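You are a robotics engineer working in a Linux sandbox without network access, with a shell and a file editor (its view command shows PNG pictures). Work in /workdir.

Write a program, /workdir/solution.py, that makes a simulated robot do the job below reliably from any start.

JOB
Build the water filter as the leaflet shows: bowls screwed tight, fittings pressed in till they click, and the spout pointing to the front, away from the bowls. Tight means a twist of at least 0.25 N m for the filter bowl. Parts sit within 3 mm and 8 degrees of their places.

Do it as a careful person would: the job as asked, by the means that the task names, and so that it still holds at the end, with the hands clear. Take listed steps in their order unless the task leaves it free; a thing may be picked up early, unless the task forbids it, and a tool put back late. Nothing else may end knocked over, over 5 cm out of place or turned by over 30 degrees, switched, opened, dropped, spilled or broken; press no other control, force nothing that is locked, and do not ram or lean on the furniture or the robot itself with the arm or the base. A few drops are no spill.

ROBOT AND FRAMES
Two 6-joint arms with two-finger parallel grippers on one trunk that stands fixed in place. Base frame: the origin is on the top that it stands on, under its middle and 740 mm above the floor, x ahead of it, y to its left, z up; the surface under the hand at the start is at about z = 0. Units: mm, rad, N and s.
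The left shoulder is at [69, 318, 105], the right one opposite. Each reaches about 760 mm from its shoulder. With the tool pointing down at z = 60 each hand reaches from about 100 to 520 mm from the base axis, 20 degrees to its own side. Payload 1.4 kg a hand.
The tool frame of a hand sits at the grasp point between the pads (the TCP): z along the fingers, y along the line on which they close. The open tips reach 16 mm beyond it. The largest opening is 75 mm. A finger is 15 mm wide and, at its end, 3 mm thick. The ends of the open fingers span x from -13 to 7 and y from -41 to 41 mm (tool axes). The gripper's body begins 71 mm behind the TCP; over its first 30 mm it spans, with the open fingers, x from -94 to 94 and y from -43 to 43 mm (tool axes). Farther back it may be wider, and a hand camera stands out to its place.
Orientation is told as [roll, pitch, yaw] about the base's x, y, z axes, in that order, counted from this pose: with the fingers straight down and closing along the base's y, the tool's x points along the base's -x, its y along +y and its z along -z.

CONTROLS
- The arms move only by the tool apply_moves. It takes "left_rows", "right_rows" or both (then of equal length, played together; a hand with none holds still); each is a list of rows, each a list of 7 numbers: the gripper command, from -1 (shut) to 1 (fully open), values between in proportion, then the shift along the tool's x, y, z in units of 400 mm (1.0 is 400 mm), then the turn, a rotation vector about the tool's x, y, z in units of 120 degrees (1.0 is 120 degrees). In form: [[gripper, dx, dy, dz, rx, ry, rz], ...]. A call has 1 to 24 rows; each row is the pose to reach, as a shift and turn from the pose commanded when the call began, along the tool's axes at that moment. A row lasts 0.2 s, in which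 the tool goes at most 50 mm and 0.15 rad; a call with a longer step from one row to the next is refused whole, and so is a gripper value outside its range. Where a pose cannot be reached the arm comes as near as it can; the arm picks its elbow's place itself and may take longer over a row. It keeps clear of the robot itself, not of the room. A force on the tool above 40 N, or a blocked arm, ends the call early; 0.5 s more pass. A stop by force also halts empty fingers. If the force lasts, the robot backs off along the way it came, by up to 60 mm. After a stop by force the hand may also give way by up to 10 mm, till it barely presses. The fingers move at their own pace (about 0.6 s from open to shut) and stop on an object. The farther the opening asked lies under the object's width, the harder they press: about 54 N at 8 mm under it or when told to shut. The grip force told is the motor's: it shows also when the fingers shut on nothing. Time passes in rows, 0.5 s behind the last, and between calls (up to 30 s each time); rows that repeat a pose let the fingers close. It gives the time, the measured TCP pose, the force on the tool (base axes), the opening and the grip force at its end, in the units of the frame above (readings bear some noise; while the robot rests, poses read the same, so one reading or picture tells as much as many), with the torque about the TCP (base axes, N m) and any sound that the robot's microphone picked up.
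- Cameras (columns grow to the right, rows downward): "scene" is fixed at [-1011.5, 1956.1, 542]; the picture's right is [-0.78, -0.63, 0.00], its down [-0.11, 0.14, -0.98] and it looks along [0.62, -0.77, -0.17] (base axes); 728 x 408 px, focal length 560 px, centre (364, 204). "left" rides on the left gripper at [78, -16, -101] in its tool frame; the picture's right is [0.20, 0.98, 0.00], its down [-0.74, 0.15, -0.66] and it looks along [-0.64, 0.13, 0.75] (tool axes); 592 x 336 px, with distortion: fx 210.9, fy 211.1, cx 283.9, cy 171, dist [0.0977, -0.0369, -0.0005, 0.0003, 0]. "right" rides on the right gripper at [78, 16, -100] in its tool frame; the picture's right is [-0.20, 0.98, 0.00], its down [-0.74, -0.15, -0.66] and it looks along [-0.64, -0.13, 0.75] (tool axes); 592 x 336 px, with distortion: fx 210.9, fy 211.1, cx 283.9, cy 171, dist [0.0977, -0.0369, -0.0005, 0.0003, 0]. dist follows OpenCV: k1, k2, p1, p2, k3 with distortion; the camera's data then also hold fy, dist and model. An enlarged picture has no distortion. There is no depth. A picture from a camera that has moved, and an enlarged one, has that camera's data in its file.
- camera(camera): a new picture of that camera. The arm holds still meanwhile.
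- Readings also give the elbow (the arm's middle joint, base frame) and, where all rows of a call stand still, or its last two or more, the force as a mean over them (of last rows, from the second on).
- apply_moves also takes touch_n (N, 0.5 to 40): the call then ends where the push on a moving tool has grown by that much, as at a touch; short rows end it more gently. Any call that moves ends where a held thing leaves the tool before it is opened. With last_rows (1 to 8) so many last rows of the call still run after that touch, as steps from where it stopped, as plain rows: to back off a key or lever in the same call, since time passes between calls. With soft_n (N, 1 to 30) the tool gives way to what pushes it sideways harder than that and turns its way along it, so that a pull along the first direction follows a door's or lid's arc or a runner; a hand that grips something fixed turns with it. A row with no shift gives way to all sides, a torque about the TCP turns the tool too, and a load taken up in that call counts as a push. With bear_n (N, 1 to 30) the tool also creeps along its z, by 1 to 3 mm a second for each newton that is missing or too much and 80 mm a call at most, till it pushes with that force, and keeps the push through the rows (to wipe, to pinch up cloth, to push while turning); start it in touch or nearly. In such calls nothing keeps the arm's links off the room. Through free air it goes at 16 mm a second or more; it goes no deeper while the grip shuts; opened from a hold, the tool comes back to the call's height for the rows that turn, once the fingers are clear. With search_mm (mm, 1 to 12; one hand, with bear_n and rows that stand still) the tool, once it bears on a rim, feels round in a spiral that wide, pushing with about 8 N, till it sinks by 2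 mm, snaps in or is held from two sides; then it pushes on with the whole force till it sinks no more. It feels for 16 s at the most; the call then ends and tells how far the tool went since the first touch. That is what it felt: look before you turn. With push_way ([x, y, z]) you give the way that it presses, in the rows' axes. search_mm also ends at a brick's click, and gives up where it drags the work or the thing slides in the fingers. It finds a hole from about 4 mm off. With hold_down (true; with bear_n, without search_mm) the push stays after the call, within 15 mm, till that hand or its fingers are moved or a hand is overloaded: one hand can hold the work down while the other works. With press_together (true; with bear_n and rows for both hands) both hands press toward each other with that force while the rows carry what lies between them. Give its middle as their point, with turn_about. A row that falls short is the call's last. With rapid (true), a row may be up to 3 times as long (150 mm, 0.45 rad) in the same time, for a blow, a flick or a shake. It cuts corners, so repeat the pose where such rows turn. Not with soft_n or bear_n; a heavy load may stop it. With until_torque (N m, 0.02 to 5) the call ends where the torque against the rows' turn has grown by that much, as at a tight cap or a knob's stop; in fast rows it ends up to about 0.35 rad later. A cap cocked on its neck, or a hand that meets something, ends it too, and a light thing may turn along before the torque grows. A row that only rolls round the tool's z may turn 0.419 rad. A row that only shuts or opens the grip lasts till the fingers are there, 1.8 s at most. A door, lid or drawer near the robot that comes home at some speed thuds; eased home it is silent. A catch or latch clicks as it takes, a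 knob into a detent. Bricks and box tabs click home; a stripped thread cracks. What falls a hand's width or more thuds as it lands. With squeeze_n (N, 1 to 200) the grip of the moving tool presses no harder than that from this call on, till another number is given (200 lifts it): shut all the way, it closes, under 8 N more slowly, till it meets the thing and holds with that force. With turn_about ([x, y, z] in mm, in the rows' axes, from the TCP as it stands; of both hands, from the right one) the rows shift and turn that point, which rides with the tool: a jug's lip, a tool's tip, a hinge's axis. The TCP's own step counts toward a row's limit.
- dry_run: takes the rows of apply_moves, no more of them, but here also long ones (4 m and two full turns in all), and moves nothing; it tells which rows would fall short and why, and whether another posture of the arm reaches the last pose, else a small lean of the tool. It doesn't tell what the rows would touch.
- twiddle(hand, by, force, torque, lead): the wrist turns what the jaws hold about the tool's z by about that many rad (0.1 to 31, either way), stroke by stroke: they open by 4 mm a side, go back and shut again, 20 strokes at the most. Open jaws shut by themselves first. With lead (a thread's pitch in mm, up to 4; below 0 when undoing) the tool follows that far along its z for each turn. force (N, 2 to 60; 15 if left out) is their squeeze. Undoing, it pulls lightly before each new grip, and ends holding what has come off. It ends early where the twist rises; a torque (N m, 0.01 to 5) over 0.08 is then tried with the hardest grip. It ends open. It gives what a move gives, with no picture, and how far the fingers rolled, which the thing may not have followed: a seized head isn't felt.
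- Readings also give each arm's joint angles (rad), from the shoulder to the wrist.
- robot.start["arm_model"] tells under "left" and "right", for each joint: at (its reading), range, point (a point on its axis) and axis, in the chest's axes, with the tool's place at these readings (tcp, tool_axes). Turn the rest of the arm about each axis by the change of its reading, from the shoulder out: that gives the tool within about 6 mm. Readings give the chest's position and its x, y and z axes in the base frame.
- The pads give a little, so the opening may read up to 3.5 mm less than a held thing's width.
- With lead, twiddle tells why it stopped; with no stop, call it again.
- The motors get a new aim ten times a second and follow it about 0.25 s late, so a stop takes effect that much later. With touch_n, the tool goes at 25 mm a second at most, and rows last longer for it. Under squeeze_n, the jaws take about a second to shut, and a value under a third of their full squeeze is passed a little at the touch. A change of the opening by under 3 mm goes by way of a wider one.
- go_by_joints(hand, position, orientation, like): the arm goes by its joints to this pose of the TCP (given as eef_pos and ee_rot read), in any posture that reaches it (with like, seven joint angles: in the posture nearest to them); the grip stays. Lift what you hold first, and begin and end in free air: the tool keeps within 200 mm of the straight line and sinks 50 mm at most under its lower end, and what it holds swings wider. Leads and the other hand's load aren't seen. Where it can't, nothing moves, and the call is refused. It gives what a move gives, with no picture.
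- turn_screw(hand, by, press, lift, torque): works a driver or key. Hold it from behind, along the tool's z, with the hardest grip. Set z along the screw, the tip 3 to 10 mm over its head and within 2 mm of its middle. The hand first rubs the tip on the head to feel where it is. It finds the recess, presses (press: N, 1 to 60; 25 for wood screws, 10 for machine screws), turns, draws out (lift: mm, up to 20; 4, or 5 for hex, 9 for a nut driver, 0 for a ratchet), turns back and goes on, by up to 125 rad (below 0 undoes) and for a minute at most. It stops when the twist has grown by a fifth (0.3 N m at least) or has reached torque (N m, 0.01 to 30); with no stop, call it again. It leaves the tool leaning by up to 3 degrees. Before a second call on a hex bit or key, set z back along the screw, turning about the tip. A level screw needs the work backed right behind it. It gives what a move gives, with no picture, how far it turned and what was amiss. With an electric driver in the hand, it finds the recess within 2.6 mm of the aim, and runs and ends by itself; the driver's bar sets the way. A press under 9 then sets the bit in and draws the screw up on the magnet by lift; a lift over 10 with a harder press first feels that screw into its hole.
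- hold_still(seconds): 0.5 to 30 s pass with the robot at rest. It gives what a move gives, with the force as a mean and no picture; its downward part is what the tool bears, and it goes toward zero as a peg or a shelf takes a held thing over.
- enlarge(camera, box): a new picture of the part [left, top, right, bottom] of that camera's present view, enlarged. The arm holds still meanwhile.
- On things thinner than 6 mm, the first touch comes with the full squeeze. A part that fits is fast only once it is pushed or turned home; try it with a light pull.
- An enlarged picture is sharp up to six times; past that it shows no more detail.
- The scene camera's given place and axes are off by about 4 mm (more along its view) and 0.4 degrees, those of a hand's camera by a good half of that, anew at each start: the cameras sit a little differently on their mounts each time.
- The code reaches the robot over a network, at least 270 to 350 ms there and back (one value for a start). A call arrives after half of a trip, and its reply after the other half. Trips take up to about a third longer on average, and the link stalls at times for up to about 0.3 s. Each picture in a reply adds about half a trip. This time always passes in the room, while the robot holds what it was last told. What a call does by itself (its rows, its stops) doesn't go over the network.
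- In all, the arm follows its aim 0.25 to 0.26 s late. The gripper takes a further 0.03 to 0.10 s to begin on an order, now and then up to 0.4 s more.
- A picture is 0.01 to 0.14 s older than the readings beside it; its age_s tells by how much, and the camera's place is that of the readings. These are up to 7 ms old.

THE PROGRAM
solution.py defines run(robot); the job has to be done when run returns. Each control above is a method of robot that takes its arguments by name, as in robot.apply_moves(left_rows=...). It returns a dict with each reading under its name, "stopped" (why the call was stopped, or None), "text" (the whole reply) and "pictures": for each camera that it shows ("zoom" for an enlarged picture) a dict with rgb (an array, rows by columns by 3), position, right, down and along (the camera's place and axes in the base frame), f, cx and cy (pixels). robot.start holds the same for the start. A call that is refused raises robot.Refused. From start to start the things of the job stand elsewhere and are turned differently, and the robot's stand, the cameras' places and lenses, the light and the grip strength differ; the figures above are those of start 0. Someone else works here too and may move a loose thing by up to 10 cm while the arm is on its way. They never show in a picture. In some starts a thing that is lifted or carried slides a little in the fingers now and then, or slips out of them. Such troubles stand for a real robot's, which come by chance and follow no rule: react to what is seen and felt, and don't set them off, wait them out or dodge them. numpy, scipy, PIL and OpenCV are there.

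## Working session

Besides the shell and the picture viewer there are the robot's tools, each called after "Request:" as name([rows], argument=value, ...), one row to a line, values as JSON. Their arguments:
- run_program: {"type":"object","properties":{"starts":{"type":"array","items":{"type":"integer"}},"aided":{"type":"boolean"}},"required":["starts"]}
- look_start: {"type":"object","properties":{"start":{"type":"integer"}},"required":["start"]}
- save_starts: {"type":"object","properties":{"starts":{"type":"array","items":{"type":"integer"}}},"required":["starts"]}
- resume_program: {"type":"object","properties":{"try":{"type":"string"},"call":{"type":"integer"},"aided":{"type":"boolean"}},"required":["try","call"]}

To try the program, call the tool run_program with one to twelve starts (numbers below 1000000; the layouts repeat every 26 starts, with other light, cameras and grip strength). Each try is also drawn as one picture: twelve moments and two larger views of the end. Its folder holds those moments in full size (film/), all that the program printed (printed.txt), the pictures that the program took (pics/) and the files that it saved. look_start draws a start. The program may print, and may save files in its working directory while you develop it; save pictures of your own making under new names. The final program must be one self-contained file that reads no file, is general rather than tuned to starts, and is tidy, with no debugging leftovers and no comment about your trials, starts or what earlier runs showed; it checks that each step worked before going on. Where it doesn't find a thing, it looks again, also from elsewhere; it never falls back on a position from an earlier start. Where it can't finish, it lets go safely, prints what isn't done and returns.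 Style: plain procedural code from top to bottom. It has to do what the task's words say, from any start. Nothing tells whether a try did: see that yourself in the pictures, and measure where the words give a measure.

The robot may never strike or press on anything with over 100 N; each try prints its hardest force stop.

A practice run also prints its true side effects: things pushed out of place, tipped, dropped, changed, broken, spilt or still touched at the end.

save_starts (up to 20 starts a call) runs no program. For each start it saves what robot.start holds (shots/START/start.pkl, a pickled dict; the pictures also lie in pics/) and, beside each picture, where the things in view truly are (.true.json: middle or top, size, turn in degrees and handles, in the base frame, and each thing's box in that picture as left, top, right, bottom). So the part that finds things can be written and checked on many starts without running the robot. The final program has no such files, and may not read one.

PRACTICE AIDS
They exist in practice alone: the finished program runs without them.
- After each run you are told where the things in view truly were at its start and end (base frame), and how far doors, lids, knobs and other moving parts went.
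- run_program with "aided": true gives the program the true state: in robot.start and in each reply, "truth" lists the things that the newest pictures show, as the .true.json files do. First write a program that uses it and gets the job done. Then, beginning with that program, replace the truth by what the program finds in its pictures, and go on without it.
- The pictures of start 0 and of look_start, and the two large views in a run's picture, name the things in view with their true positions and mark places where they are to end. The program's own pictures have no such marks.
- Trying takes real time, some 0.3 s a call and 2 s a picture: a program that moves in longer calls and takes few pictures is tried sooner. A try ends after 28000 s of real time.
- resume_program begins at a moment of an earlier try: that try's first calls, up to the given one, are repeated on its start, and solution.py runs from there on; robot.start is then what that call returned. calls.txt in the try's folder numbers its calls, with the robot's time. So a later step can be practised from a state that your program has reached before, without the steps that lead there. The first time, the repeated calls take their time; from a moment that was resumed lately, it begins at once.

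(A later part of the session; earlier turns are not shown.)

```bash
cd /workdir && cat src/d_clear.py src/e_move.py
```

```text
# ---------------------------------------------------------------- clearance
# The arm is a set of balls. An obstacle is (pose of its middle, half sizes, round or not, slack); slack
# is credited to things that the fingers are meant to come close to.

def finger_balls():
    balls = []
    for z, back, thickness in ((14.5, -3, 3), (8, -10, 4.5), (0, -18, 6), (-10, -27, 7.5), (-22, -38, 11),
                               (-35, -50, 15), (-48, -76, 19), (-61, -94, 22)):
        r = thickness / 2
        count = int(np.clip((7 - back) / (1.5 * thickness), 2, 5))
        balls += [(x, r, z, r) for x in np.linspace(back + r, 7 - r, count)]
    return np.array(balls)


FINGER = finger_balls()
PALM = np.array([(x, y, -72, 15) for x in (-82, -57, -32, -7) for y in (-26, 0, 26)]
                + [(-44, 0, z, 30) for z in (-105, -135, -165)] + [(-85, 0, -95, 15)])


def hand_balls(hand, opening):
    side = -SIDE[hand]
    finger = FINGER + [0, opening / 2, 0, 0]
    camera = [(x, side * x / 5, -118 + x / 10, 7) for x in (0, 20, 40, 60)] + [(84, side * 17, -108, 17)]
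    return np.vstack([finger, finger * [1, -1, 1, 1], PALM, camera])


def part_balls(kind, frame):
    """Balls that stand for a part: along the axis of thin pieces, round the rims of thick ones."""
    balls = []
    for start, end, radius in HULLS[kind]:
        length = np.linalg.norm(np.subtract(end, start))
        r = min(radius, length / 2, 8)
        turns = np.arange(0, 360, 45) * DEG if radius > 1.5 * r else [0]
        wide = radius - r if radius > 1.5 * r else 0
        points = [(wide * np.cos(a), wide * np.sin(a), z) for a in turns
                  for z in np.linspace(r, length - r, int(length / (3 * r + wide)) + 1 + (length > 2 * r))]
        balls += [(*p, r if wide else radius) for p in place(frame @ frame_along(start, end), points)]
    return np.array(balls)


def rod(start, end, radius, slack=0):
    half = np.linalg.norm(np.subtract(end, start)) / 2
    return frame_along(start, end) @ shift(0, 0, half), (radius, radius, half), True, slack


def block(frame, half, slack=0):
    return frame, half, False, slack


def part_rods(kind, frame, slack=0):
    return [rod(place(frame, a), place(frame, b), radius, slack) for a, b, radius in HULLS[kind]]


def distances(points, obstacle):
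    frame, half, is_round, slack = obstacle
    local = np.abs((points - frame[:3, 3]) @ frame[:3, :3])
    if is_round:
        a, b = np.hypot(local[..., 0], local[..., 1]) - half[0], local[..., 2] - half[2]
        return np.hypot(np.maximum(a, 0), np.maximum(b, 0)) + np.minimum(np.maximum(a, b), 0) + slack
    over = local - half
    return np.linalg.norm(np.maximum(over, 0), axis=-1) + np.minimum(over.max(-1), 0) + slack


def feet_obstacles():
    """The mast and both arms' feet."""
    out = [rod((0, 0, 0), (0, 0, 48), 52), rod((0, 0, 0), (0, 0, 100), 42), rod((0, 0, 90), (-165, 0, 570), 22)]
    for y in (-300, 300):
        out += [block(shift(60, y, 0), (38, 102, 8)), rod((60, y, 0), (60, y, 80), 42)]
    return out


def other_hand(hand):
    return "left" if hand == "right" else "right"


def parked(hand):
    return np.array([0.9 * SIDE[hand], -0.2, 1.3, 1.0, 0, 0])


def robot_obstacles(hand, posture=joints_now):
    """The robot's own parts that an arm can hit, the other arm among them."""
    other = other_hand(hand)
    frames = [foot(other) @ frame for frame in links(other, posture(other))]
    shoulder, elbow, pitch, swing, tool = (frames[i] for i in (1, 2, 3, 4, 6))
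    return feet_obstacles() + [rod(place(shoulder, (0, 0, -40)), place(shoulder, (0, 0, 305)), 45),
                               rod(place(elbow, (-30, 0, 50)), place(pitch, (0, 0, 0)), 45),
                               rod(place(pitch, (0, 0, 40)), place(swing, (0, 0, -40)), 85),
                               block(tool @ shift(0, 0, -75), (105, 65, 95))]


def base_obstacles(slack=0):
    base = WORLD["base"]
    if base is None:
        return []
    out = [block(base, (155, 60, DECK), slack)]
    for spots, top, radius in ((PORTS, PORT_TOP, 11), (HEADS, HEAD_TOP, 23), (HEADS, PEG_TOP, 7)):
        out += [rod(place(base, (x, y, 0)), place(base, (x, y, top)), radius, slack / 2) for x, y in spots]
    for part in WORLD["fitted"]:
        out += part_rods(part["kind"], base @ part["seat"], slack / 2 if part["kind"] == "ring" else 0)
    return out


def thing_obstacles(skip=None, slack=0):
    """All that stands on the table. With slack, the hand may come close to low and flat things."""
    out = [block(shift(300, 0, -500), (3000, 3000, 500), slack)] + base_obstacles(slack)
    out += [block(frame, half, slack if half[2] < 20 else 0) for frame, half, _, _ in WORLD["fixtures"]]
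    return out + [piece for part in WORLD["loose"] if part is not skip for piece in part_rods(part["kind"], part["pose"])]


# The controller keeps these balls of the hand out of capsules round the robot's body, by its own readings.
GUARDED = np.array([(x, side * y, z, r) for side in (1, -1) for x, y, z, r in (
    (0, 40, 9, 8), (-3, 43, -34, 14), (-3, 50, -60, 14), (-38, 50, -62, 16), (-78, 51, -58, 15))]
    + [(-44, 0, z, 30) for z in (-91, -120, -150, -177)] + [(84, -17, -110, 16)])
BODY = [((0, 0, 10), (0, 0, 33), 50), ((0, 0, 0), (0, 0, 79), 34), ((0, 0, 90), (-173, 0, 565), 22),
        ((60, 225, 40), (60, 375, 40), 38), ((60, -225, 40), (60, -375, 40), 38)]


def body_room(hand, q):
    """For each posture, how far the hand is from where the controller would halt it."""
    base, shoulder, _, _, swing, _, tool = links(hand, read_joints(hand, q))
    points = np.concatenate([place(tool, GUARDED[:, :3] * [1, SIDE[hand], 1]), place(swing, [(77, 0, 0)])], 1)
    least = np.inf
    for frame, start, end, radius in [(pose(), *capsule) for capsule in BODY] + [
            (base, (0, 0, 0), (0, 0, -38), 50), (shoulder, (0, 0, -4), (0, 0, 43), 48),
            (shoulder, (0, 0, 0), (-19, 0, 263), 40)]:
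        local, axis = place(inv(frame), points) - start, np.subtract(end, start)
        along = np.clip(local @ axis / (axis @ axis), 0, 1)[..., None] * axis
        least = np.minimum(least, np.linalg.norm(local - along, axis=-1) - radius)
    return (least - np.r_[GUARDED[:, 3], 29]).min(1)


def clearance(hand, q, opening, obstacles, load=None, limit=40.0):
    """For each posture, the least distance of the arm and its load to the obstacles and to itself."""
    q = np.atleast_2d(q)
    _, shoulder, elbow, pitch, swing, _, tool = (foot(hand) @ frame for frame in links(hand, q))
    balls = hand_balls(hand, opening)
    balls = balls if load is None else np.vstack([balls, load])
    near = place(tool, balls[:, :3])
    local = place(inv(shoulder), near)
    own = np.linalg.norm(local - np.clip(local, [0, 0, 0], [0, 0, 264]), axis=-1) - 42 - balls[:, 3]
    least = np.minimum(np.minimum(own.min(1), body_room(hand, q) - 3), limit)
    points = np.concatenate([near, place(swing, [(55, 0, 0)]), place(pitch, [(0, 0, 0), (45, 0, -35)]),
                             place(elbow, [(x, 0, 55) for x in (0, 60, 120, 180)]),
                             place(shoulder, [(0, 0, z) for z in (140, 200, 264)])], 1)
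    radii = np.r_[balls[:, 3], 36, 42, 30, [38] * 4, 38, 42, 45]
    low, high = (points - radii[:, None]).min((0, 1)), (points + radii[:, None]).max((0, 1))
    for obstacle in obstacles:
        frame, half = obstacle[:2]
        reach = np.abs(frame[:3, :3]) @ half + limit
        close = (np.abs(points - frame[:3, 3]) < reach + radii[:, None]).all(-1) if (
            (frame[:3, 3] + reach > low) & (frame[:3, 3] - reach < high)).all() else None
        if close is not None and close.any():
            rows, columns = np.nonzero(close)
            np.minimum.at(least, rows, distances(points[close], obstacle) - radii[columns])
    return least


# ---------------------------------------------------------------- moving

def take_readings(reply):
    for hand, arm in ARMS.items():
        turn = Rotation.from_euler("xyz", reply[f"{hand}_ee_rot"]).as_matrix()
        read = solve_joints(hand, pose(turn @ DOWN[:3, :3], reply[f"{hand}_eef_pos"]))
        if np.isnan(read).any():
            angles, side = np.delete(reply[f"{hand}_joint angles"], 2), SIDE[hand]
            read = (angles - [0, 0, 0, 0, np.pi / 2, 0]) * [-side, 1, 1, 1, side, side]
        arm["play"][0] = np.clip(arm["play"][0] - (read - arm.get("read", read))[0], -BASE_PLAY, BASE_PLAY)
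        arm.update(read=read, width=reply[f"{hand}_width"], force=np.array(reply[f"{hand}_force"]),
                   moment=np.array(reply[f"{hand}_moment"]))
    for line in reply["text"].splitlines():
        if line.startswith("heard") and ("snap" in line or "pop" in line):
            WORLD["clicked"] = line.rfind("snap") > line.rfind("pop")


def steps_needed(poses, step, turn):
    change = inv(poses[:-1]) @ poses[1:]
    turns = np.arccos(np.clip((np.trace(change[:, :3, :3], axis1=1, axis2=2) - 1) / 2, -1, 1))
    return np.maximum(np.linalg.norm(change[:, :3, 3], axis=1) / step, turns / turn)


def send(hand, orders, rest=2, **options):
    """Plays a list of motor aims, then stands still for some rows. If the call ends early, gives the reason."""
    arm = ARMS[hand]
    aims = [arm["order"]]
    for order in np.clip(orders, LOW - [0, 0, 0.1, 0, 0, 0], HIGH):
        between = np.linspace(aims[-1], order, 9)
        count = int(8 * steps_needed(links(hand, between)[-1], 46, 0.128).max()) + 1
        aims += list(np.linspace(aims[-1], order, count + 1)[1:])
    aims = aims[1:] + [aims[-1]] * rest
    for first in range(0, len(aims), 24):
        batch = np.array(aims[first:first + 24])
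        changes = inv(links(hand, arm["order"])[-1]) @ links(hand, batch)[-1]
        rows = [[arm["grip"], *(to_six(change) / np.repeat([400, 120 * DEG], 3)).tolist()] for change in changes]
        reply = WORLD["robot"].apply_moves(**{f"{hand}_rows": rows}, **options)
        take_readings(reply)
        arm["order"] = batch[-1]
        reason = reply["stopped"] or next((line for line in reply["text"].splitlines() if "out of reach" in line), None)
        if reason:
            arm["order"], arm["lost"], ARMS[other_hand(hand)]["lost"] = arm["read"].copy(), True, True
            return reason
    return None


def renew_order(hand):
    """Rows count from the last order, which a stop or a release leaves in doubt: gives it in absolute terms."""
    arm = ARMS[hand]
    tool = links(hand, arm["order"])[-1]
    turn = Rotation.from_matrix((tool @ DOWN)[:3, :3]).as_euler("xyz")
    if arm["lost"]:
        try:
            reply = WORLD["robot"].go_by_joints(hand=hand, position=tool[:3, 3].tolist(), orientation=turn.tolist())
        except WORLD["robot"].Refused:
            return
        take_readings(reply)
        arm["lost"] = bool(reply["stopped"])


def friction(hand, q):
    """How far each joint trails its motor's aim. At the shoulder that grows with the arm's reach."""
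    shoulder, _, wrist = links(hand, q)[1:4]
    return FRICTION + [0, 0.0031 * DEG * np.linalg.norm((wrist - shoulder)[:2, 3]), 0, 0, 0, 0]


def follow(hand, path, push=0, rest=2, learn=0.8, **options):
    """Moves through true joint angles. Each motor is led by its friction, by its last seen sag, and by
    the deflection that a wanted push (joint torques) needs. In free air it learns the sag anew."""
    arm, last, orders = ARMS[hand], joints_now(hand), []
    for q in path:
        going = np.abs(q - last) > 0.04 * DEG
        arm["way"] = np.where(going, np.sign(q - last), 0.5 * arm["way"])
        lead = arm["way"] * friction(hand, q)
        play = np.r_[BASE_PLAY * arm["way"][0] if going[0] else -arm["play"][0], np.zeros(5)]
        orders.append(read_joints(hand, q) + play + lead + arm["sag"] + push / STIFFNESS)
        last = np.where(going, q, last)
    reason = send(hand, orders, rest, **options)
    if learn and not reason and np.abs(arm["order"] - arm["read"] - lead).max() > 5 * DEG:
        reason, arm["lost"] = "it lags far behind", True
        send(hand, [arm["read"]])
    if reason:
        WORLD["shunned"] += [] if options else [(hand, path[-1])]
        raise Trouble(f"the {hand} arm ended short of its goal: {reason}")
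    if learn:
        sag = np.clip(arm["order"] - arm["read"] - lead, -1.5 * DEG, 1.5 * DEG)
        arm["sag"] = arm["sag"] + going * learn * (sag - arm["sag"])


def miss(hand, goal, tip):
    """How far a point of the tool's frame is from where the goal pose would put it."""
    return place(goal, tip) - place(tool_now(hand), tip)


def settle(hand, goal, back, within, tip=(0, 0, 8), tries=6):
    """Works the tool onto a pose in free air. The joints stick in small moves, so it comes from the same
    way back each time, till it is within the tolerances along the room's axes."""
    arm, q = ARMS[hand], reachable(hand, goal)
    away = reachable(hand, pose(place=back) @ goal) - q
    away = np.where(away < 0, -1, 1) * np.maximum(np.abs(away), LEAST_MOVE)
    for turn in range(tries):
        if np.linalg.norm(miss(hand, goal, tip) / within) < 1 + 0.15 * turn:
            return
        follow(hand, q + np.outer([1, 1.1, 0.6, 0.25, 0], away), learn=0.6 if turn else 0.9)
        arm["play"][0] = -BASE_PLAY * arm["way"][0]


def reachable(hand, tools):
    q = joints_for(hand, tools)
    if np.min(joint_room(hand, q)) < -0.02:
        raise Trouble(f"a pose is out of the {hand} arm's reach")
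    return q


def straight(start, end, step=12.0):
    six = to_six(inv(start) @ end)
    count = int(max(np.linalg.norm(six[:3]) / step, np.linalg.norm(six[3:]) / (step / 200))) + 1
    return np.array([start @ from_six(six * k / count) for k in range(1, count + 1)])


def glide(hand, goal, step=12.0, **options):
    follow(hand, reachable(hand, straight(tool_now(hand), goal, step)), **options)


def set_opening(hand, opening):
    """Shuts or opens the fingers. Before they open, the arm stops pressing on what they hold."""
    arm = ARMS[hand]
    if opening:
        send(hand, [arm["read"] + arm["sag"]], rest=0)
        arm["lost"] = True
    arm["grip"] = float(np.clip(2 * opening / FULL_OPENING - 1, -1, 1))
    if send(hand, [arm["order"]], rest=3):
        send(hand, [arm["order"]], rest=3)


def load_balls(hand):
    held = ARMS[hand]["held"]
    return None if held is None else part_balls(held["kind"], held["in_hand"])


def travel(hand, goal, opening=None):
    """Goes to true joint angles by a way that keeps clear of everything known."""
    renew_order(hand)
    arm, start, load = ARMS[hand], joints_now(hand), load_balls(hand)
    wide = max(arm["width"], opening or 0)
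    obstacles = thing_obstacles() + robot_obstacles(hand)
    ends = np.array([start, goal])
    at_ends = clearance(hand, ends, wide, obstacles, load)
    end_points = tool_at(hand, ends)[:, :3, 3]
    lifts = shift(0, 0, np.array([20, 45, 80, 130]))[:, None] @ tool_at(hand, ends)
    raised = ends[RANDOM.integers(2, size=90)] + RANDOM.normal(size=(90, 6)) * [0.15, 0.3, 0.25, 0.3, 0.2, 0.3]
    raised += RANDOM.random((90, 1)) * [0, -0.6, -0.1, -0.3, 0, 0]
    upright = np.array([(q[0], -0.2, 1.3, 1.0, 0, q[5]) for q in ends])
    nodes = np.vstack([ends, joints_for(hand, lifts).reshape(-1, 6), upright, raised])
    nodes = nodes[np.r_[True, True, joint_room(hand, nodes[2:]) > 0.02]]

    def is_clear(q, margin):
        away = np.linalg.norm(tool_at(hand, q)[:, None, :3, 3] - end_points, axis=-1)
        needed = np.minimum(margin, (np.minimum(at_ends, margin) - 3 + 0.12 * away).min(1))
        return clearance(hand, q, wide, obstacles, load) >= needed

    for margin in (28, 15, 7):
        free = nodes[np.r_[True, True, is_clear(nodes[2:], margin)]]
        cost = np.linalg.norm((free[:, None] - free) * [450, 400, 350, 240, 170, 100], axis=-1) + 25
        checked = set()
        for _ in range(150):
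            length, before = dijkstra(cost, indices=1, return_predecessors=True)
            if not np.isfinite(length[0]):
                break
            route = [0]
            while route[-1] != 1:
                route.append(before[route[-1]])
            legs = list(zip(route, route[1:]))
            for a, b in (leg for leg in legs if leg not in checked):
                if not is_clear(np.linspace(free[a], free[b], int(cost[a, b] / 12) + 2), margin).all():
                    cost[a, b] = cost[b, a] = np.inf
                    break
                checked.add((a, b))
            else:
                if opening is not None:
                    arm["grip"] = 2 * opening / FULL_OPENING - 1
                for a, b in legs:
                    fine = np.linspace(free[a], free[b], 21)
                    count = int(20 * steps_needed(links(hand, fine)[-1], 40, 0.12).max()) + 1
                    eased = np.r_[np.arange(1, count) / count, 1 - 0.4 / count, 1]
                    follow(hand, free[a] + eased[:, None] * (free[b] - free[a]), rest=3 if b == 1 else 0, learn=0.8 * (b == 1))
                renew_order(hand)
                return
    raise Trouble(f"no clear way for the {hand} arm")


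def park(hand):
    """Raises an arm out of the other's way."""
    if np.abs(joints_now(hand) - parked(hand)).max() > 0.15:
        travel(hand, parked(hand))
```

```bash
cd /workdir && cat src/b_shapes.py src/i_plan.py
```

```text
# ---------------------------------------------------------------- shapes
# A shape is a list of (lathe, pose). A lathe is a turned body about z: its outer and inner profile as
# (radius, height), and the circles that show as edges in a picture.

def lathe(outer, inner=(), circles=None):
    return {"outer": np.array(outer, float), "inner": np.array(inner, float),
            "circles": list(outer) + list(inner) if circles is None else circles}


def tube(points, radius):
    return [(lathe([(radius, 0), (radius, np.linalg.norm(np.subtract(b, a)))], circles=[]), frame_along(a, b))
            for a, b in zip(points, points[1:])]


def moved(frame, shape):
    return [(body, frame @ at) for body, at in shape]


STEM = [(3.6, 0), (5, 1.5), (5, 12)]
BEND = np.arange(0, 91, 30) * DEG
HOOK = ([(0, 0, 44.5)] + [(0, -22 + 22 * np.cos(a), 103 + 22 * np.sin(a)) for a in BEND]
        + [(0, -38.4 - 12.8 * np.sin(a), 112.2 + 12.8 * np.cos(a)) for a in BEND] + [(0, -51.2, 98)])
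SHAPES = {
    "knob": [(lathe(STEM + [(12, 12.01), (12.85, 12.85), (13.1, 31), (11, 33)],
                    circles=[(3.6, 0), (12.85, 12.85), (13.1, 31), (11, 33)]), pose())],
    "nipple": [(lathe(STEM + [(10.4, 12.01), (10.4, 21.25), (8.07, 21.26), (8.07, 42.1), (6.45, 46)],
                      circles=[(3.6, 0), (10.4, 12), (10.4, 21.25), (8.2, 36.65), (8.2, 38.8), (6.45, 46), (4, 46)]),
                pose())],
    "ring": [(lathe([(27.55, 0), (27.55, 4.5)], [(23.75, 0), (23.75, 4.5)]), pose())],
    "cartridge": [(lathe([(17.9, 0), (17.9, 85)], [(9.7, 0), (7.6, 2), (7.6, 83), (9.7, 85)],
                         [(18, 0), (18, 6.7), (18, 78.3), (18, 85), (7.6, 2), (7.6, 83)]), pose())],
    "bowl": [(lathe([(27.3, 0), (27.3, 11.8)], [(23.6, 0), (23.6, 11.8)]), pose()),
             (lathe([(27, 101.1), (27, 104), (24, 107)]), pose())],
    "spout": [(lathe(STEM + [(13.6, 12.01), (13.6, 36.5), (6, 44.5)], circles=[(13.6, 12), (13.6, 36.5), (6, 44.5)]), pose()),
              (lathe([(6, 0), (6, 0.1)], circles=[(6, 0)]), shift(*HOOK[-1]))] + tube(HOOK, 6),
}
# Cylinders that enclose each kind of part: (start, end, radius).
HULLS = {
    "knob": [((0, 0, 0), (0, 0, 12), 5), ((0, 0, 12), (0, 0, 33), 13)],
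    "nipple": [((0, 0, 0), (0, 0, 12), 5), ((0, 0, 12), (0, 0, 21), 10.5), ((0, 0, 21), (0, 0, 46), 8.3)],
    "ring": [((0, 0, 0), (0, 0, 4.5), 27.5)],
    "cartridge": [((0, 0, 0), (0, 0, 85), 18)],
    "bowl": [((0, 0, 0), (0, 0, 107), 27.5)],
    "spout": [((0, 0, 0), (0, 0, 12), 5), ((0, 0, 12), (0, 0, 41), 13.6)]
    + [(HOOK[a], HOOK[b], 6) for a, b in ((0, 2), (2, 4), (4, 6), (6, 9))],
}

# The filter base: x runs from IN to OUT, the ports are on the side of -y, z = 0 is the table.
DECK, PORT_TOP, HEAD_TOP, PEG_TOP, CARTRIDGE_TOP = 34.2, 47.7, 52.2, 72.0, 137.2
PORTS = [(x, -40) for x in (-132, -44, 44, 132)]
HEADS = [(x, 22) for x in (-88, 0, 88)]
PORT = lathe([(10.8, DECK), (10.8, PORT_TOP)], [(5.15, DECK), (5.15, PORT_TOP - 0.6), (6.2, PORT_TOP)],
             [(10.8, DECK), (10.8, PORT_TOP), (5.15, PORT_TOP - 0.6)])
HEAD = lathe([(23, DECK), (23, 49.4), (20.6, HEAD_TOP), (7, HEAD_TOP + 0.01), (7, 69), (5, PEG_TOP)],
             circles=[(23, DECK), (23, 49.4), (20.6, HEAD_TOP), (7, HEAD_TOP), (5, PEG_TOP)])
BASE = [(PORT, shift(x, y, 0)) for x, y in PORTS] + [(HEAD, shift(x, y, 0)) for x, y in HEADS]

# The parts in the leaflet's order: name, kind, colour, seat on the base.
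STEPS = [("hose nipple", "nipple", "orange", shift(*PORTS[0], PORT_TOP - 12)),
         ("blue knob", "knob", "blue", shift(*PORTS[1], PORT_TOP - 12)),
         ("red knob", "knob", "red", shift(*PORTS[2], PORT_TOP - 12))]
STEPS += [(f"seal ring {i + 1}", "ring", "red", shift(*HEADS[i], DECK)) for i in range(3)]
STEPS += [(f"{name} cartridge", "cartridge", colour, shift(*head, HEAD_TOP)) for name, colour, head in
          zip(("sediment", "carbon", "ceramic"), ("white", "black", "orange"), HEADS)]
STEPS += [(f"bowl {i + 1}", "bowl", "blue", shift(*HEADS[i], DECK + 4.5)) for i in range(3)]
STEPS += [("spout", "spout", "chrome", shift(*PORTS[3], PORT_TOP - 12))]


def assembly():
    """The shape of the base with the parts that are on it so far."""
    return BASE + [piece for part in WORLD["fitted"] for piece in moved(part["seat"], SHAPES[part["kind"]])]


# ---------------------------------------------------------------- choosing grasps
# The fingers close square to a part's axis. A grasp is a grip, a lean about the closing line and a
# spin about the part's axis.

# Height of the pinch on the axis, the pinch's x and z in the tool's frame, and how good that grip is.
GRIPS = {"knob": [(23, 0, 5, 1), (24, 1, 9, 0.8)],
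         "nipple": [(34, 0, 7, 1), (33, 1, 10.5, 0.8)],
         "ring": [(2.2, 2, 11, 1), (2.2, 2, 13.5, 0.6)],
         "cartridge": [(66, -1, 0, 1), (72, 0, 4, 0.8), (45, 0, 3, 0.7)],
         "bowl": [(76, -1, 0, 1), (90, -1, 0, 0.8), (55, 0, 0, 0.7)],
         "spout": [(95, -1, 2, 1), (78, 0, 5, 0.9), (78, 1, 9.5, 0.7), (60, 1, 8.5, 0.8)]}
WIDTH = {"knob": 26, "nipple": 16, "ring": 55, "cartridge": 36, "bowl": 54, "spout": 12}
BEST_LEAN = {"knob": 20, "nipple": 20, "ring": 20, "cartridge": 20, "bowl": 35, "spout": 20}
# How far over its seat a part hangs clear.
RISE = {"knob": 20, "nipple": 20, "ring": 40, "cartridge": 28, "bowl": 106, "spout": 20}
# How far over its seat a part meets the opening.
ENTRY = {"knob": 12, "nipple": 12, "ring": 18, "cartridge": 19.8, "bowl": 13.5, "spout": 12}
RING_DROP = 6
# The radius of table that a part needs to be laid down.
FOOTPRINT = {"knob": 30, "nipple": 30, "ring": 35, "cartridge": 45, "bowl": 50, "spout": 75}
STEADY_RESTS = {kind: [RESTS[kind][k] for k in rests] for kind, rests in {
    "knob": [2], "nipple": [2], "ring": [2], "cartridge": [0, 1], "bowl": [0, 2], "spout": [1, 2]}.items()}
LEANS = np.arange(-175, 181, 7.5) * DEG
SPINS = np.arange(0, 360, 10) * DEG
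BACK_OFF = 65
GAP = 17


def grasps(kind):
    """Tool poses in the part's frame, by grip, lean and spin."""
    return np.array([about(2, SPINS) @ (shift(0, 0, height) @ about(1, -LEANS) @ DOWN @ shift(-x, 0, -z))[:, None]
                     for height, x, z, _ in GRIPS[kind]])


def rate(hand, kind, tools, rise, obstacles):
    """How well (0 to 1) the open hand can come to each tool pose, and rise from it."""
    flat = tools.reshape(-1, 4, 4)
    worth = np.zeros(len(flat))
    down = np.nonzero(flat[:, 2, 2] < -0.2)[0]
    path = ([flat[down] @ shift(0, 0, -BACK_OFF * share) for share in (0, 0.25, 0.6, 1)]
            + [shift(0, 0, rise * share) @ flat[down] for share in (0.5, 1)])
    q = joints_for(hand, np.array(path))
    room = joint_room(hand, q).min(0)
    good = np.nonzero((room > 0.04) & (np.abs(q - q[0]).max((0, 2)) < 0.9))[0]
    least = np.full(len(good), 16.0)
    for waypoint in q:
        if len(good):
            least = np.minimum(least, clearance(hand, waypoint[good], WIDTH[kind] + GAP, obstacles, limit=16))
            good, least = good[least > 2], least[least > 2]
    worth[down[good]] = np.sqrt(np.clip(room[good] / 0.3, 0, 1) * (least - 2) / 14)
    for posture in (posture for whose, posture in WORLD["shunned"] if whose == hand):
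        worth[down[good]] *= 1 - 0.8 * np.exp(-((q[:, good] - posture) ** 2).sum(-1).min(0) / 0.4 ** 2)
    return worth.reshape(tools.shape[:-2])


def station_obstacles(hand, part, frame):
    """What a hand has to avoid while it takes or leaves a part at a pose."""
    return thing_obstacles(part, 7) + robot_obstacles(hand, parked) + part_rods(part["kind"], frame, 5)


def station_worth(hand, part, frame, rise):
    return rate(hand, part["kind"], frame @ grasps(part["kind"]), rise, station_obstacles(hand, part, frame))


def release_pose(kind, seat):
    """Where a part is let go: a ring a little above its seat."""
    return WORLD["base"] @ seat @ shift(0, 0, RING_DROP * (kind == "ring"))


def seat_worth(hand, part, seat):
    """The worth of each grasp at the seat. A bowl needs room to turn."""
    kind = part["kind"]
    worth = station_worth(hand, part, release_pose(kind, seat), RISE[kind])
    strokes = (5, 8, 11, 14) if kind == "bowl" else (1, 3)
    return np.mean([ndimage.minimum_filter1d(worth, size, mode="wrap") for size in strokes], 0)


def join(kind, at_start, at_end, to_seat):
    """The worth of each grasp for a move from one station to another."""
    at_end = at_end if kind == "spout" else at_end.max(2, keepdims=True)
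    lean = np.exp(-0.5 * ((LEANS / DEG - BEST_LEAN[kind]) / 45) ** 2) if to_seat else np.ones(len(LEANS))
    return at_start * at_end * lean[:, None] * np.array([grip[3] for grip in GRIPS[kind]])[:, None, None]


def best_plan(part, hand, worth, station=None):
    """A plan: the part, the hand, the best of the grasps, and where to lay the part down if not at its seat."""
    worth = worth * RANDOM.lognormal(0, WORLD["variety"], worth.shape)
    return {"worth": worth.max(), "part": part, "hand": hand, "station": station,
            "grasp": grasps(part["kind"])[np.unravel_index(worth.argmax(), worth.shape)]}


def best_of(plans):
    return max(plans, key=lambda plan: plan["worth"], default={"worth": 0.0})


def direct_plan(part, at_seat):
    """The best way to take a part straight to its seat. Both ends of a lying cartridge are alike."""
    plans = []
    for _ in range(2 if part["kind"] == "cartridge" and abs(part["pose"][2, 2]) < 0.5 else 1):
        if plans:
            part["pose"] = upended(part["kind"], part["pose"])
        plans += [dict(best_plan(part, hand, join(part["kind"], station_worth(hand, part, part["pose"], 25),
                                                  at_seat[hand], True)), pose=part["pose"]) for hand in SIDE]
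    part["pose"] = best_of(plans)["pose"]
    return best_of(plans)


def free_stations(part):
    """Poses in which a part can be laid down on the bare table, away from everything and in easy reach."""
    spots = np.array(list(itertools.product(np.arange(120, 481, 15), np.arange(-300, 601, 15), [25.0])))
    room = np.min([distances(spots, thing) for thing in thing_obstacles(part)[1:] + feet_obstacles()], 0)
    room = np.minimum(room, KDTree(WORLD["clutter"]).query(spots[:, :2])[0])
    reach = np.hypot(spots[:, 0] - 60, np.abs(spots[:, 1]) - 300)
    worth = np.minimum(room, 120) - 0.2 * np.abs(reach - 320) - 1000 * (room < FOOTPRINT[part["kind"]] + 10)
    stations = []
    for _ in range(4):
        best = worth.argmax()
        for rest, headings in STEADY_RESTS[part["kind"]] if worth[best] > -500 else ():
            stations += [shift(*spots[best, :2], 0) @ about(2, turn * DEG) @ rest
                         for turn in range(0, 360, 30 if headings > 1 else 360)]
        worth[np.linalg.norm(spots - spots[best], axis=1) < 130] = -1000
    return stations


def port_stations(seat):
    """The spout can wait in its port, not yet pressed in, with any heading that clears the bowls."""
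    frames = WORLD["base"] @ seat @ about(2, np.arange(15, 360, 15) * DEG)
    return [frame for frame in frames if is_free("spout", frame @ shift(0, 0, 2), base_obstacles()[len(PORTS) + 1:], -8)]


def detour_plan(part, at_seat, stations):
    """The best way to put a part down so that it can be taken to its seat from there."""
    kind, best = part["kind"], {"worth": 0.0}
    at_start = {hand: station_worth(hand, part, part["pose"], 25) for hand in SIDE}
    for station in stations if any(worth.any() for worth in at_start.values()) else ():
        there = {hand: station_worth(hand, part, station, 25) for hand in SIDE}
        onward = max(join(kind, there[hand], at_seat[hand], True).max() for hand in SIDE)
        for hand in SIDE:
            worth = join(kind, at_start[hand], there[hand], False)
            best = best_of([best, best_plan(part, hand, worth * onward / (worth + onward + 1e-9), station)])
    return best


def plan_step(kind, colour, seat):
    """The next move for a step: a part straight to its seat, else by a detour, else a neighbour out of the way."""
    parts = [part for part in WORLD["loose"] if (part["kind"], part["colour"]) == (kind, colour)]
    if not parts:
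        raise Trouble(f"no {colour} {kind} was found")
    parts = [part for part in parts if is_started(part["pose"], kind, seat)] or parts
    at_seat = {hand: seat_worth(hand, parts[0], seat) for hand in SIDE}
    plan = best_of(direct_plan(part, at_seat) for part in parts)
    if plan["worth"] < 0.12:
        plan = best_of([plan] + [detour_plan(part, at_seat, free_stations(part)) for part in parts if kind != "spout"])
    if plan["worth"] < 0.12 and kind == "spout":
        plan = best_of([plan, detour_plan(parts[0], at_seat, port_stations(seat))])
    if plan["worth"] < 0.03:
        def gap(other):
            return np.linalg.norm(middle_of(kind, parts[0]["pose"]) - middle_of(other["kind"], other["pose"]))
        for other in sorted((other for other in WORLD["loose"] if 0 < gap(other) < 150), key=gap):
            aside = detour_plan(other, dict.fromkeys(SIDE, np.ones(grasps(other["kind"]).shape[:3])), free_stations(other))
            if aside["worth"] > 0.05:
                return aside
    if plan["worth"] == 0:
        raise Trouble(f"there is no way to take the {kind}")
    return plan


def is_started(frame, kind, seat):
    """Whether a part at this pose has entered its seat."""
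    local = inv(WORLD["base"] @ seat) @ frame
    return (np.hypot(*local[:2, 3]) < 7 and local[2, 3] < ENTRY[kind] - 1 and local[2, 2] > 0.95
            and (kind != "spout" or abs(spin_of(local)) < 40 * DEG))
```

```bash
cd /workdir && cat src/j_work.py src/k_screw.py
```

```text
# ---------------------------------------------------------------- taking a part

NEARBY = np.array([(0, 0), (1, 0), (-1, 0), (0, 1), (0, -1), (1, 1), (-1, -1), (1, -1), (-1, 1)])


def extent(kind, frame, margin=0):
    """Points all round a part."""
    balls = part_balls(kind, frame)
    return (balls[:, None, :3] + (balls[:, None, 3:] + margin) * np.vstack([np.eye(3), -np.eye(3)])).reshape(-1, 3)


def forget(part):
    WORLD["loose"] = [other for other in WORLD["loose"] if other is not part]
    WORLD["last_spot"] = middle_of(part["kind"], part["pose"])


def look_at_part(hand, part, search):
    """Measures a loose part's pose from close by."""
    kind, expected = part["kind"], part["pose"]
    view, hiders = take_view(hand, extent(kind, expected, 3 * search)), solid_things(part)
    nearby, doubt = shift(*(2 * search * NEARBY.T), 0), (5, 5, 2, 0.02, 0.02, 0.1)
    result = best_fit([view], kind, nearby @ expected, doubt, search, hiders)
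    if result["count"] < 25:
        return
    if kind in ("knob", "nipple", "bowl") and result["score"] < 0.6:
        reverse = best_fit([view], kind, nearby @ upended(kind, expected), doubt, search, hiders)
        if reverse["score"] > max(result["score"] + 0.1, 0.45):
            part["pose"] = reverse["pose"]
            raise Trouble(f"the {kind} is the other way round")
    if result["score"] < (0.3 if kind == "spout" else 0.38):
        forget(part)
        WORLD["doubted"].append(WORLD["last_spot"])
        raise Trouble(f"the {kind} isn't where it was seen")
    part["pose"] = result["pose"]


def is_holding(hand):
    return ARMS[hand]["width"] > 0.5 * WIDTH[ARMS[hand]["held"]["kind"]]


def centred(in_hand):
    """The fingers bring a part's axis into the plane midway between them."""
    axis = in_hand[:3, 2]
    pinch = in_hand[:3, 3] - axis * (axis @ in_hand[:3, 3])
    turn = Rotation.from_rotvec(np.cross(axis, unit(axis * [1, 0, 1]))).as_matrix()
    return pose(turn, pinch * [1, 0, 1]) @ pose(place=-pinch) @ in_hand


def take(hand, part, grasp):
    """Closes the fingers on a loose part."""
    arm, kind = ARMS[hand], part["kind"]
    travel(hand, reachable(hand, part["pose"] @ grasp @ shift(0, 0, -BACK_OFF)), WIDTH[kind] + GAP)
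    look_at_part(hand, part, 5)
    glide(hand, part["pose"] @ grasp @ shift(0, 0, -32))
    look_at_part(hand, part, 2)
    goal = part["pose"] @ grasp
    glide(hand, goal, 8)
    settle(hand, goal, -14 * goal[:3, 2], 1.8)
    if np.linalg.norm(miss(hand, goal, (0, 0, 8))) > 6:
        WORLD["shunned"].append((hand, joints_now(hand)))
        raise Trouble(f"the fingers don't get round the {kind}")
    in_hand = centred(inv(tool_now(hand)) @ part["pose"])
    set_opening(hand, 0)
    forget(part)
    if abs(arm["width"] - WIDTH[kind] + 1) > 4.5:
        set_opening(hand, WIDTH[kind] + GAP)
        raise Trouble(f"the fingers missed the {kind}")
    arm["held"] = dict(part, in_hand=in_hand, tries=0)


def load_pose(hand):
    return tool_now(hand) @ ARMS[hand]["held"]["in_hand"]


def measure_load(hand, view):
    """Measures how the held part sits in the fingers. It may have slid or swung between them."""
    held = ARMS[hand]["held"]
    kind, tool, best = held["kind"], view_camera(view) @ inv(camera_mount(hand)), None
    if not is_holding(hand):
        raise Trouble(f"the {kind} has left the fingers")
    slides = [shift(*(8 * along * held["in_hand"][:3, 2])) @ about(1, 0.17 * swing)
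              for along, swing in [*NEARBY, *(2 * NEARBY[1:5])]]
    for in_hand in slides @ centred(held["in_hand"]):
        for reach in (3, 1.2):
            doubt = (2, 1, 2, 0.04, 0.06, 0.04) if kind == "spout" else (2, 1, 2, 0.015, 0.06, 0.015)
            result = fit([view], moved(in_hand, SHAPES[kind]), tool, doubt, reach)
            in_hand = inv(tool) @ result["pose"] @ in_hand
        if best is None or result["score"] > best[0] + 0.04:
            best = result["score"], in_hand
        if best[0] > 0.62:
            break
    if best[0] > 0.3:
        held["in_hand"] = best[1]


def lift(hand):
    glide(hand, shift(0, 0, 30) @ tool_now(hand), 8)
    measure_load(hand, take_view(hand, extent(ARMS[hand]["held"]["kind"], load_pose(hand), 6)))


# ---------------------------------------------------------------- placing a part

def measure_seat(views, seat, hiders):
    """Where a seat is, as an arm sees it in its present posture."""
    shape, best = moved(inv(seat), assembly()), None
    for frame in WORLD["base"] @ seat @ shift(*(9 * NEARBY.T), 0):
        for reach in (4, 1.5):
            result = fit(views, shape, frame, (4, 4, 3, 0.01, 0.01, 0.02), reach, hiders)
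            frame = result["pose"]
        if best is None or result["score"] > best["score"] + 0.04:
            best = result
        if best["score"] > 0.56:
            break
    if best["score"] < 0.4:
        WORLD["base_moved"] = True
        raise Trouble("the base isn't where it was seen")
    base, ends = on_table(best["pose"] @ inv(seat)), [(-155, 0, 0), (155, 0, 0)]
    if np.linalg.norm(place(base, ends) - place(WORLD["base"], ends), axis=1).max() > 7:
        WORLD["base"] = base
    return best["pose"]


def look_at_work(hand, seat):
    """Measures the held part and its seat in the same pictures. Gives the seat's pose."""
    kind = ARMS[hand]["held"]["kind"]
    near = np.vstack([extent(kind, load_pose(hand)), extent(kind, WORLD["base"] @ seat)])
    views = [take_view(hand), take_view(hand, near)]
    measure_load(hand, views[1])
    return measure_seat(views, seat, part_rods(kind, load_pose(hand)))


def tool_for(hand, frame):
    """The tool pose that puts the held part at a pose; a round part keeps its spin."""
    held = ARMS[hand]["held"]
    spin = 0 if held["kind"] == "spout" else spin_of(inv(frame) @ load_pose(hand))
    return frame @ about(2, spin) @ inv(held["in_hand"])


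def offset_from(hand, frame):
    """Where the held part is in a frame."""
    return (inv(frame) @ load_pose(hand))[:3, 3]


def push(hand, goal, point, force):
    """Aims at a tool pose while pressing down at a point."""
    q = reachable(hand, goal)
    follow(hand, [q], jacobian(hand, q, point).T @ [0, 0, -force, 0, 0, 0], rest=3, learn=0)


def bring_over(hand, target, rise):
    """Carries the held part to above a pose."""
    held = ARMS[hand]["held"]
    kind = held["kind"]
    tools = target @ about(2, np.zeros(1) if kind == "spout" else SPINS) @ inv(held["in_hand"])
    worth = rate(hand, kind, tools, rise, station_obstacles(hand, held, target))
    if not worth.any():
        held["tries"] = HELD_TRIES
        raise Trouble(f"the {kind} can't be placed as it is held")
    room = np.mean([ndimage.minimum_filter1d(worth, size, mode="wrap") for size in (1, 3, 5)], 0)
    travel(hand, reachable(hand, shift(0, 0, rise + 5) @ tools[room.argmax()]))


def enter(hand, mouth):
    """Lines the held part up over an opening and dips it in, with the shoulder alone: the other joints then
    stay where they are. Tells whether it went in."""
    held = ARMS[hand]["held"]
    q = reachable(hand, tool_for(hand, mouth))
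    down = np.eye(6)[1] / -jacobian(hand, q, mouth[:3, 3])[2, 1]
    settle(hand, tool_at(hand, q - 5 * down), (0, 0, 8), (0.9, 0.9, 2.5), held["in_hand"][:3, 3])
    depth = {"bowl": 2.5, "spout": 6.5}.get(held["kind"], 4)
    path = joints_now(hand) + np.outer(np.linspace(0, offset_from(hand, mouth)[2] + max(8, depth + 4), 7)[1:], down)
    for extra in (0, 900, 1800):
        follow(hand, path[-1:] if extra else path, extra * unit(down), learn=0)
        if offset_from(hand, mouth)[2] < -depth:
            return True
    return False


def line_up(hand, seat, height):
    """Starts the held part into an opening at a height over its seat. Gives the seat's pose."""
    frame = WORLD["base"] @ seat
    for aside in 1.8 * NEARBY[[0, 0, 1, 2, 3, 4]]:
        for _ in range(3):
            hover = tool_for(hand, frame @ shift(0, 0, height + 9))
            if np.linalg.norm(miss(hand, hover, ARMS[hand]["held"]["in_hand"][:3, 3])) > 5:
                glide(hand, hover, 7)
            frame = look_at_work(hand, seat)
            now = inv(frame @ shift(0, 0, height + 9)) @ load_pose(hand)
            if np.linalg.norm(now[:3, 3]) < 8 and now[2, 2] > np.cos(5 * DEG):
                break
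        if enter(hand, frame @ shift(*aside, height)):
            return frame
        glide(hand, shift(0, 0, 9) @ tool_now(hand), 4)
    raise Trouble(f"the {ARMS[hand]['held']['kind']} doesn't go in")


def lower(hand, frame, height):
    """Lowers a part that has entered its seat, straight down. Gives the tool's goal."""
    goal = tool_for(hand, frame @ shift(*offset_from(hand, frame)[:2], height))
    glide(hand, goal, 3, learn=0)
    return goal


def click_in(hand, seat, frame):
    """Presses a fitting into its port, harder each time, till it clicks."""
    goal = lower(hand, frame, 0)
    for force in (5, 9, 13, 18, 24):
        if not WORLD["clicked"]:
            push(hand, goal, frame[:3, 3], force)
    if not WORLD["clicked"]:
        send(hand, [ARMS[hand]["read"]])
        if offset_from(hand, look_at_work(hand, seat))[2] > 1:
            raise Trouble("there was no click")


def let_go(hand, frame):
    """Releases the held part, which stays at about this pose, and draws the hand back."""
    arm = ARMS[hand]
    part = {"kind": arm["held"]["kind"], "colour": arm["held"]["colour"], "pose": frame}
    set_opening(hand, WIDTH[part["kind"]] + GAP)
    arm["held"] = None
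    WORLD["loose"].append(part)
    withdraw(hand, tool_now(hand) @ shift(0, 0, -BACK_OFF))
    return part


def withdraw(hand, goal):
    """Moves straight towards a pose, as far as the arm reaches."""
    q = joints_for(hand, straight(tool_now(hand), goal))
    smooth = np.abs(np.diff(q, axis=0, prepend=[joints_now(hand)])).max(1) < 0.4
    count = np.cumprod((joint_room(hand, q) > -0.05) & smooth).sum()
    if count:
        follow(hand, q[:count])


def lay_down(hand, station):
    """Puts the held part down: on the table, or loosely into a port."""
    kind = ARMS[hand]["held"]["kind"]
    bring_over(hand, station, 25)
    if kind == "spout" and station[2, 3] > DECK:
        lower(hand, line_up(hand, inv(WORLD["base"]) @ station, ENTRY[kind]), 4)
    else:
        measure_load(hand, take_view(hand, extent(kind, load_pose(hand), 6)))
        glide(hand, tool_for(hand, shift(0, 0, 8) @ station))
        goal = tool_for(hand, station)
        glide(hand, goal, 3, learn=0)
        push(hand, goal, middle_of(kind, station), 2)
    let_go(hand, station)


# ---------------------------------------------------------------- screwing a bowl on

PITCH = 3.0
# The reading at which a bowl is tight. It includes up to 0.2 N m of the arm's own friction.
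TIGHT = 0.65


def twist(hand, frame):
    """The torque with which the hand turns clockwise about a seat's axis."""
    arm = ARMS[hand]
    return arm["moment"][2] + np.cross((tool_now(hand) - frame)[:3, 3], arm["force"])[2] / 1000


def stroke_range(hand, frame, grip, spin):
    """The least and the greatest spin, on either side of the present one, that the hand has room for."""
    spins = spin + np.arange(-150, 151, 10) * DEG
    obstacles = station_obstacles(hand, ARMS[hand]["held"], frame)
    worth = rate(hand, "bowl", frame @ shift(0, 0, 4) @ about(2, spins) @ grip, 0, obstacles)
    for least in (0.3, 0.15, 0):
        labels = ndimage.label((worth > least) | (spins == spin))[0]
        free = spins[labels == labels[len(spins) // 2]]
        if np.ptp(free) > 1:
            break
    if np.ptp(free) < 0.3:
        raise Trouble("there is no room to turn the bowl")
    return free[0], free[-1]


def turn_bowl(hand, frame, grip, start, end, step, force=0, **options):
    """Turns the hand about a bowl's axis, bearing down with a force. Gives the spin that it has reached."""
    spins = np.linspace(start, end, int(abs(end - start) / step + 0.99) + 1)[1:]
    path = reachable(hand, frame @ about(2, spins) @ grip)
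    down = jacobian(hand, path[len(path) // 2], frame[:3, 3]).T @ [0, 0, -force, 0, 0, 0]
    try:
        follow(hand, path, down, learn=0, **options)
    except Trouble:
        if not options or not is_holding(hand):
            raise
        return start + spin_of(inv(frame @ about(2, start)) @ tool_now(hand) @ inv(grip))
    return end


def screw_on(hand, frame):
    """Screws the held bowl down, stroke by stroke, till it is tight."""
    now = inv(frame) @ load_pose(hand)
    height, spin = now[2, 3], spin_of(now)
    grip = inv(frame @ shift(0, 0, height) @ about(2, spin)) @ tool_now(hand)
    ARMS[hand]["held"]["in_hand"] = inv(grip)
    low, high = stroke_range(hand, frame, grip, spin)
    turned = 0.0
    while turned < 28:
        above = max(min(height, 9.5) - PITCH * turned / (2 * np.pi), 0)
        level = frame @ shift(0, 0, above)
        if spin < low + 0.15:
            set_opening(hand, FULL_OPENING - 2)
            renew_order(hand)
            follow(hand, reachable(hand, level @ about(2, np.linspace(spin, high, 18)[1:]) @ grip))
            settle(hand, level @ about(2, high) @ grip, (0, 0, 6), (3, 3, 5), tries=3)
            set_opening(hand, 0)
            spin = high
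        if not is_holding(hand):
            raise Trouble("the bowl has left the fingers")
        start = spin
        step = 0.1 if turned + spin - low < 14 else 0.05 if turned + spin - low < 18 else 0.03
        spin = turn_bowl(hand, level, grip, spin, low, step, 2.5 if turned < 3 else 0, until_torque=0.3)
        for _ in range(6 if spin != low or twist(hand, frame) > 0.33 else 0):
            if twist(hand, frame) < TIGHT and spin > low - 0.1:
                spin = turn_bowl(hand, level, grip, spin, spin - 0.04, 0.04)
        if twist(hand, frame) >= TIGHT:
            return
        turned += max(start - spin, 0.2)
    raise Trouble("the bowl doesn't get tight")
```

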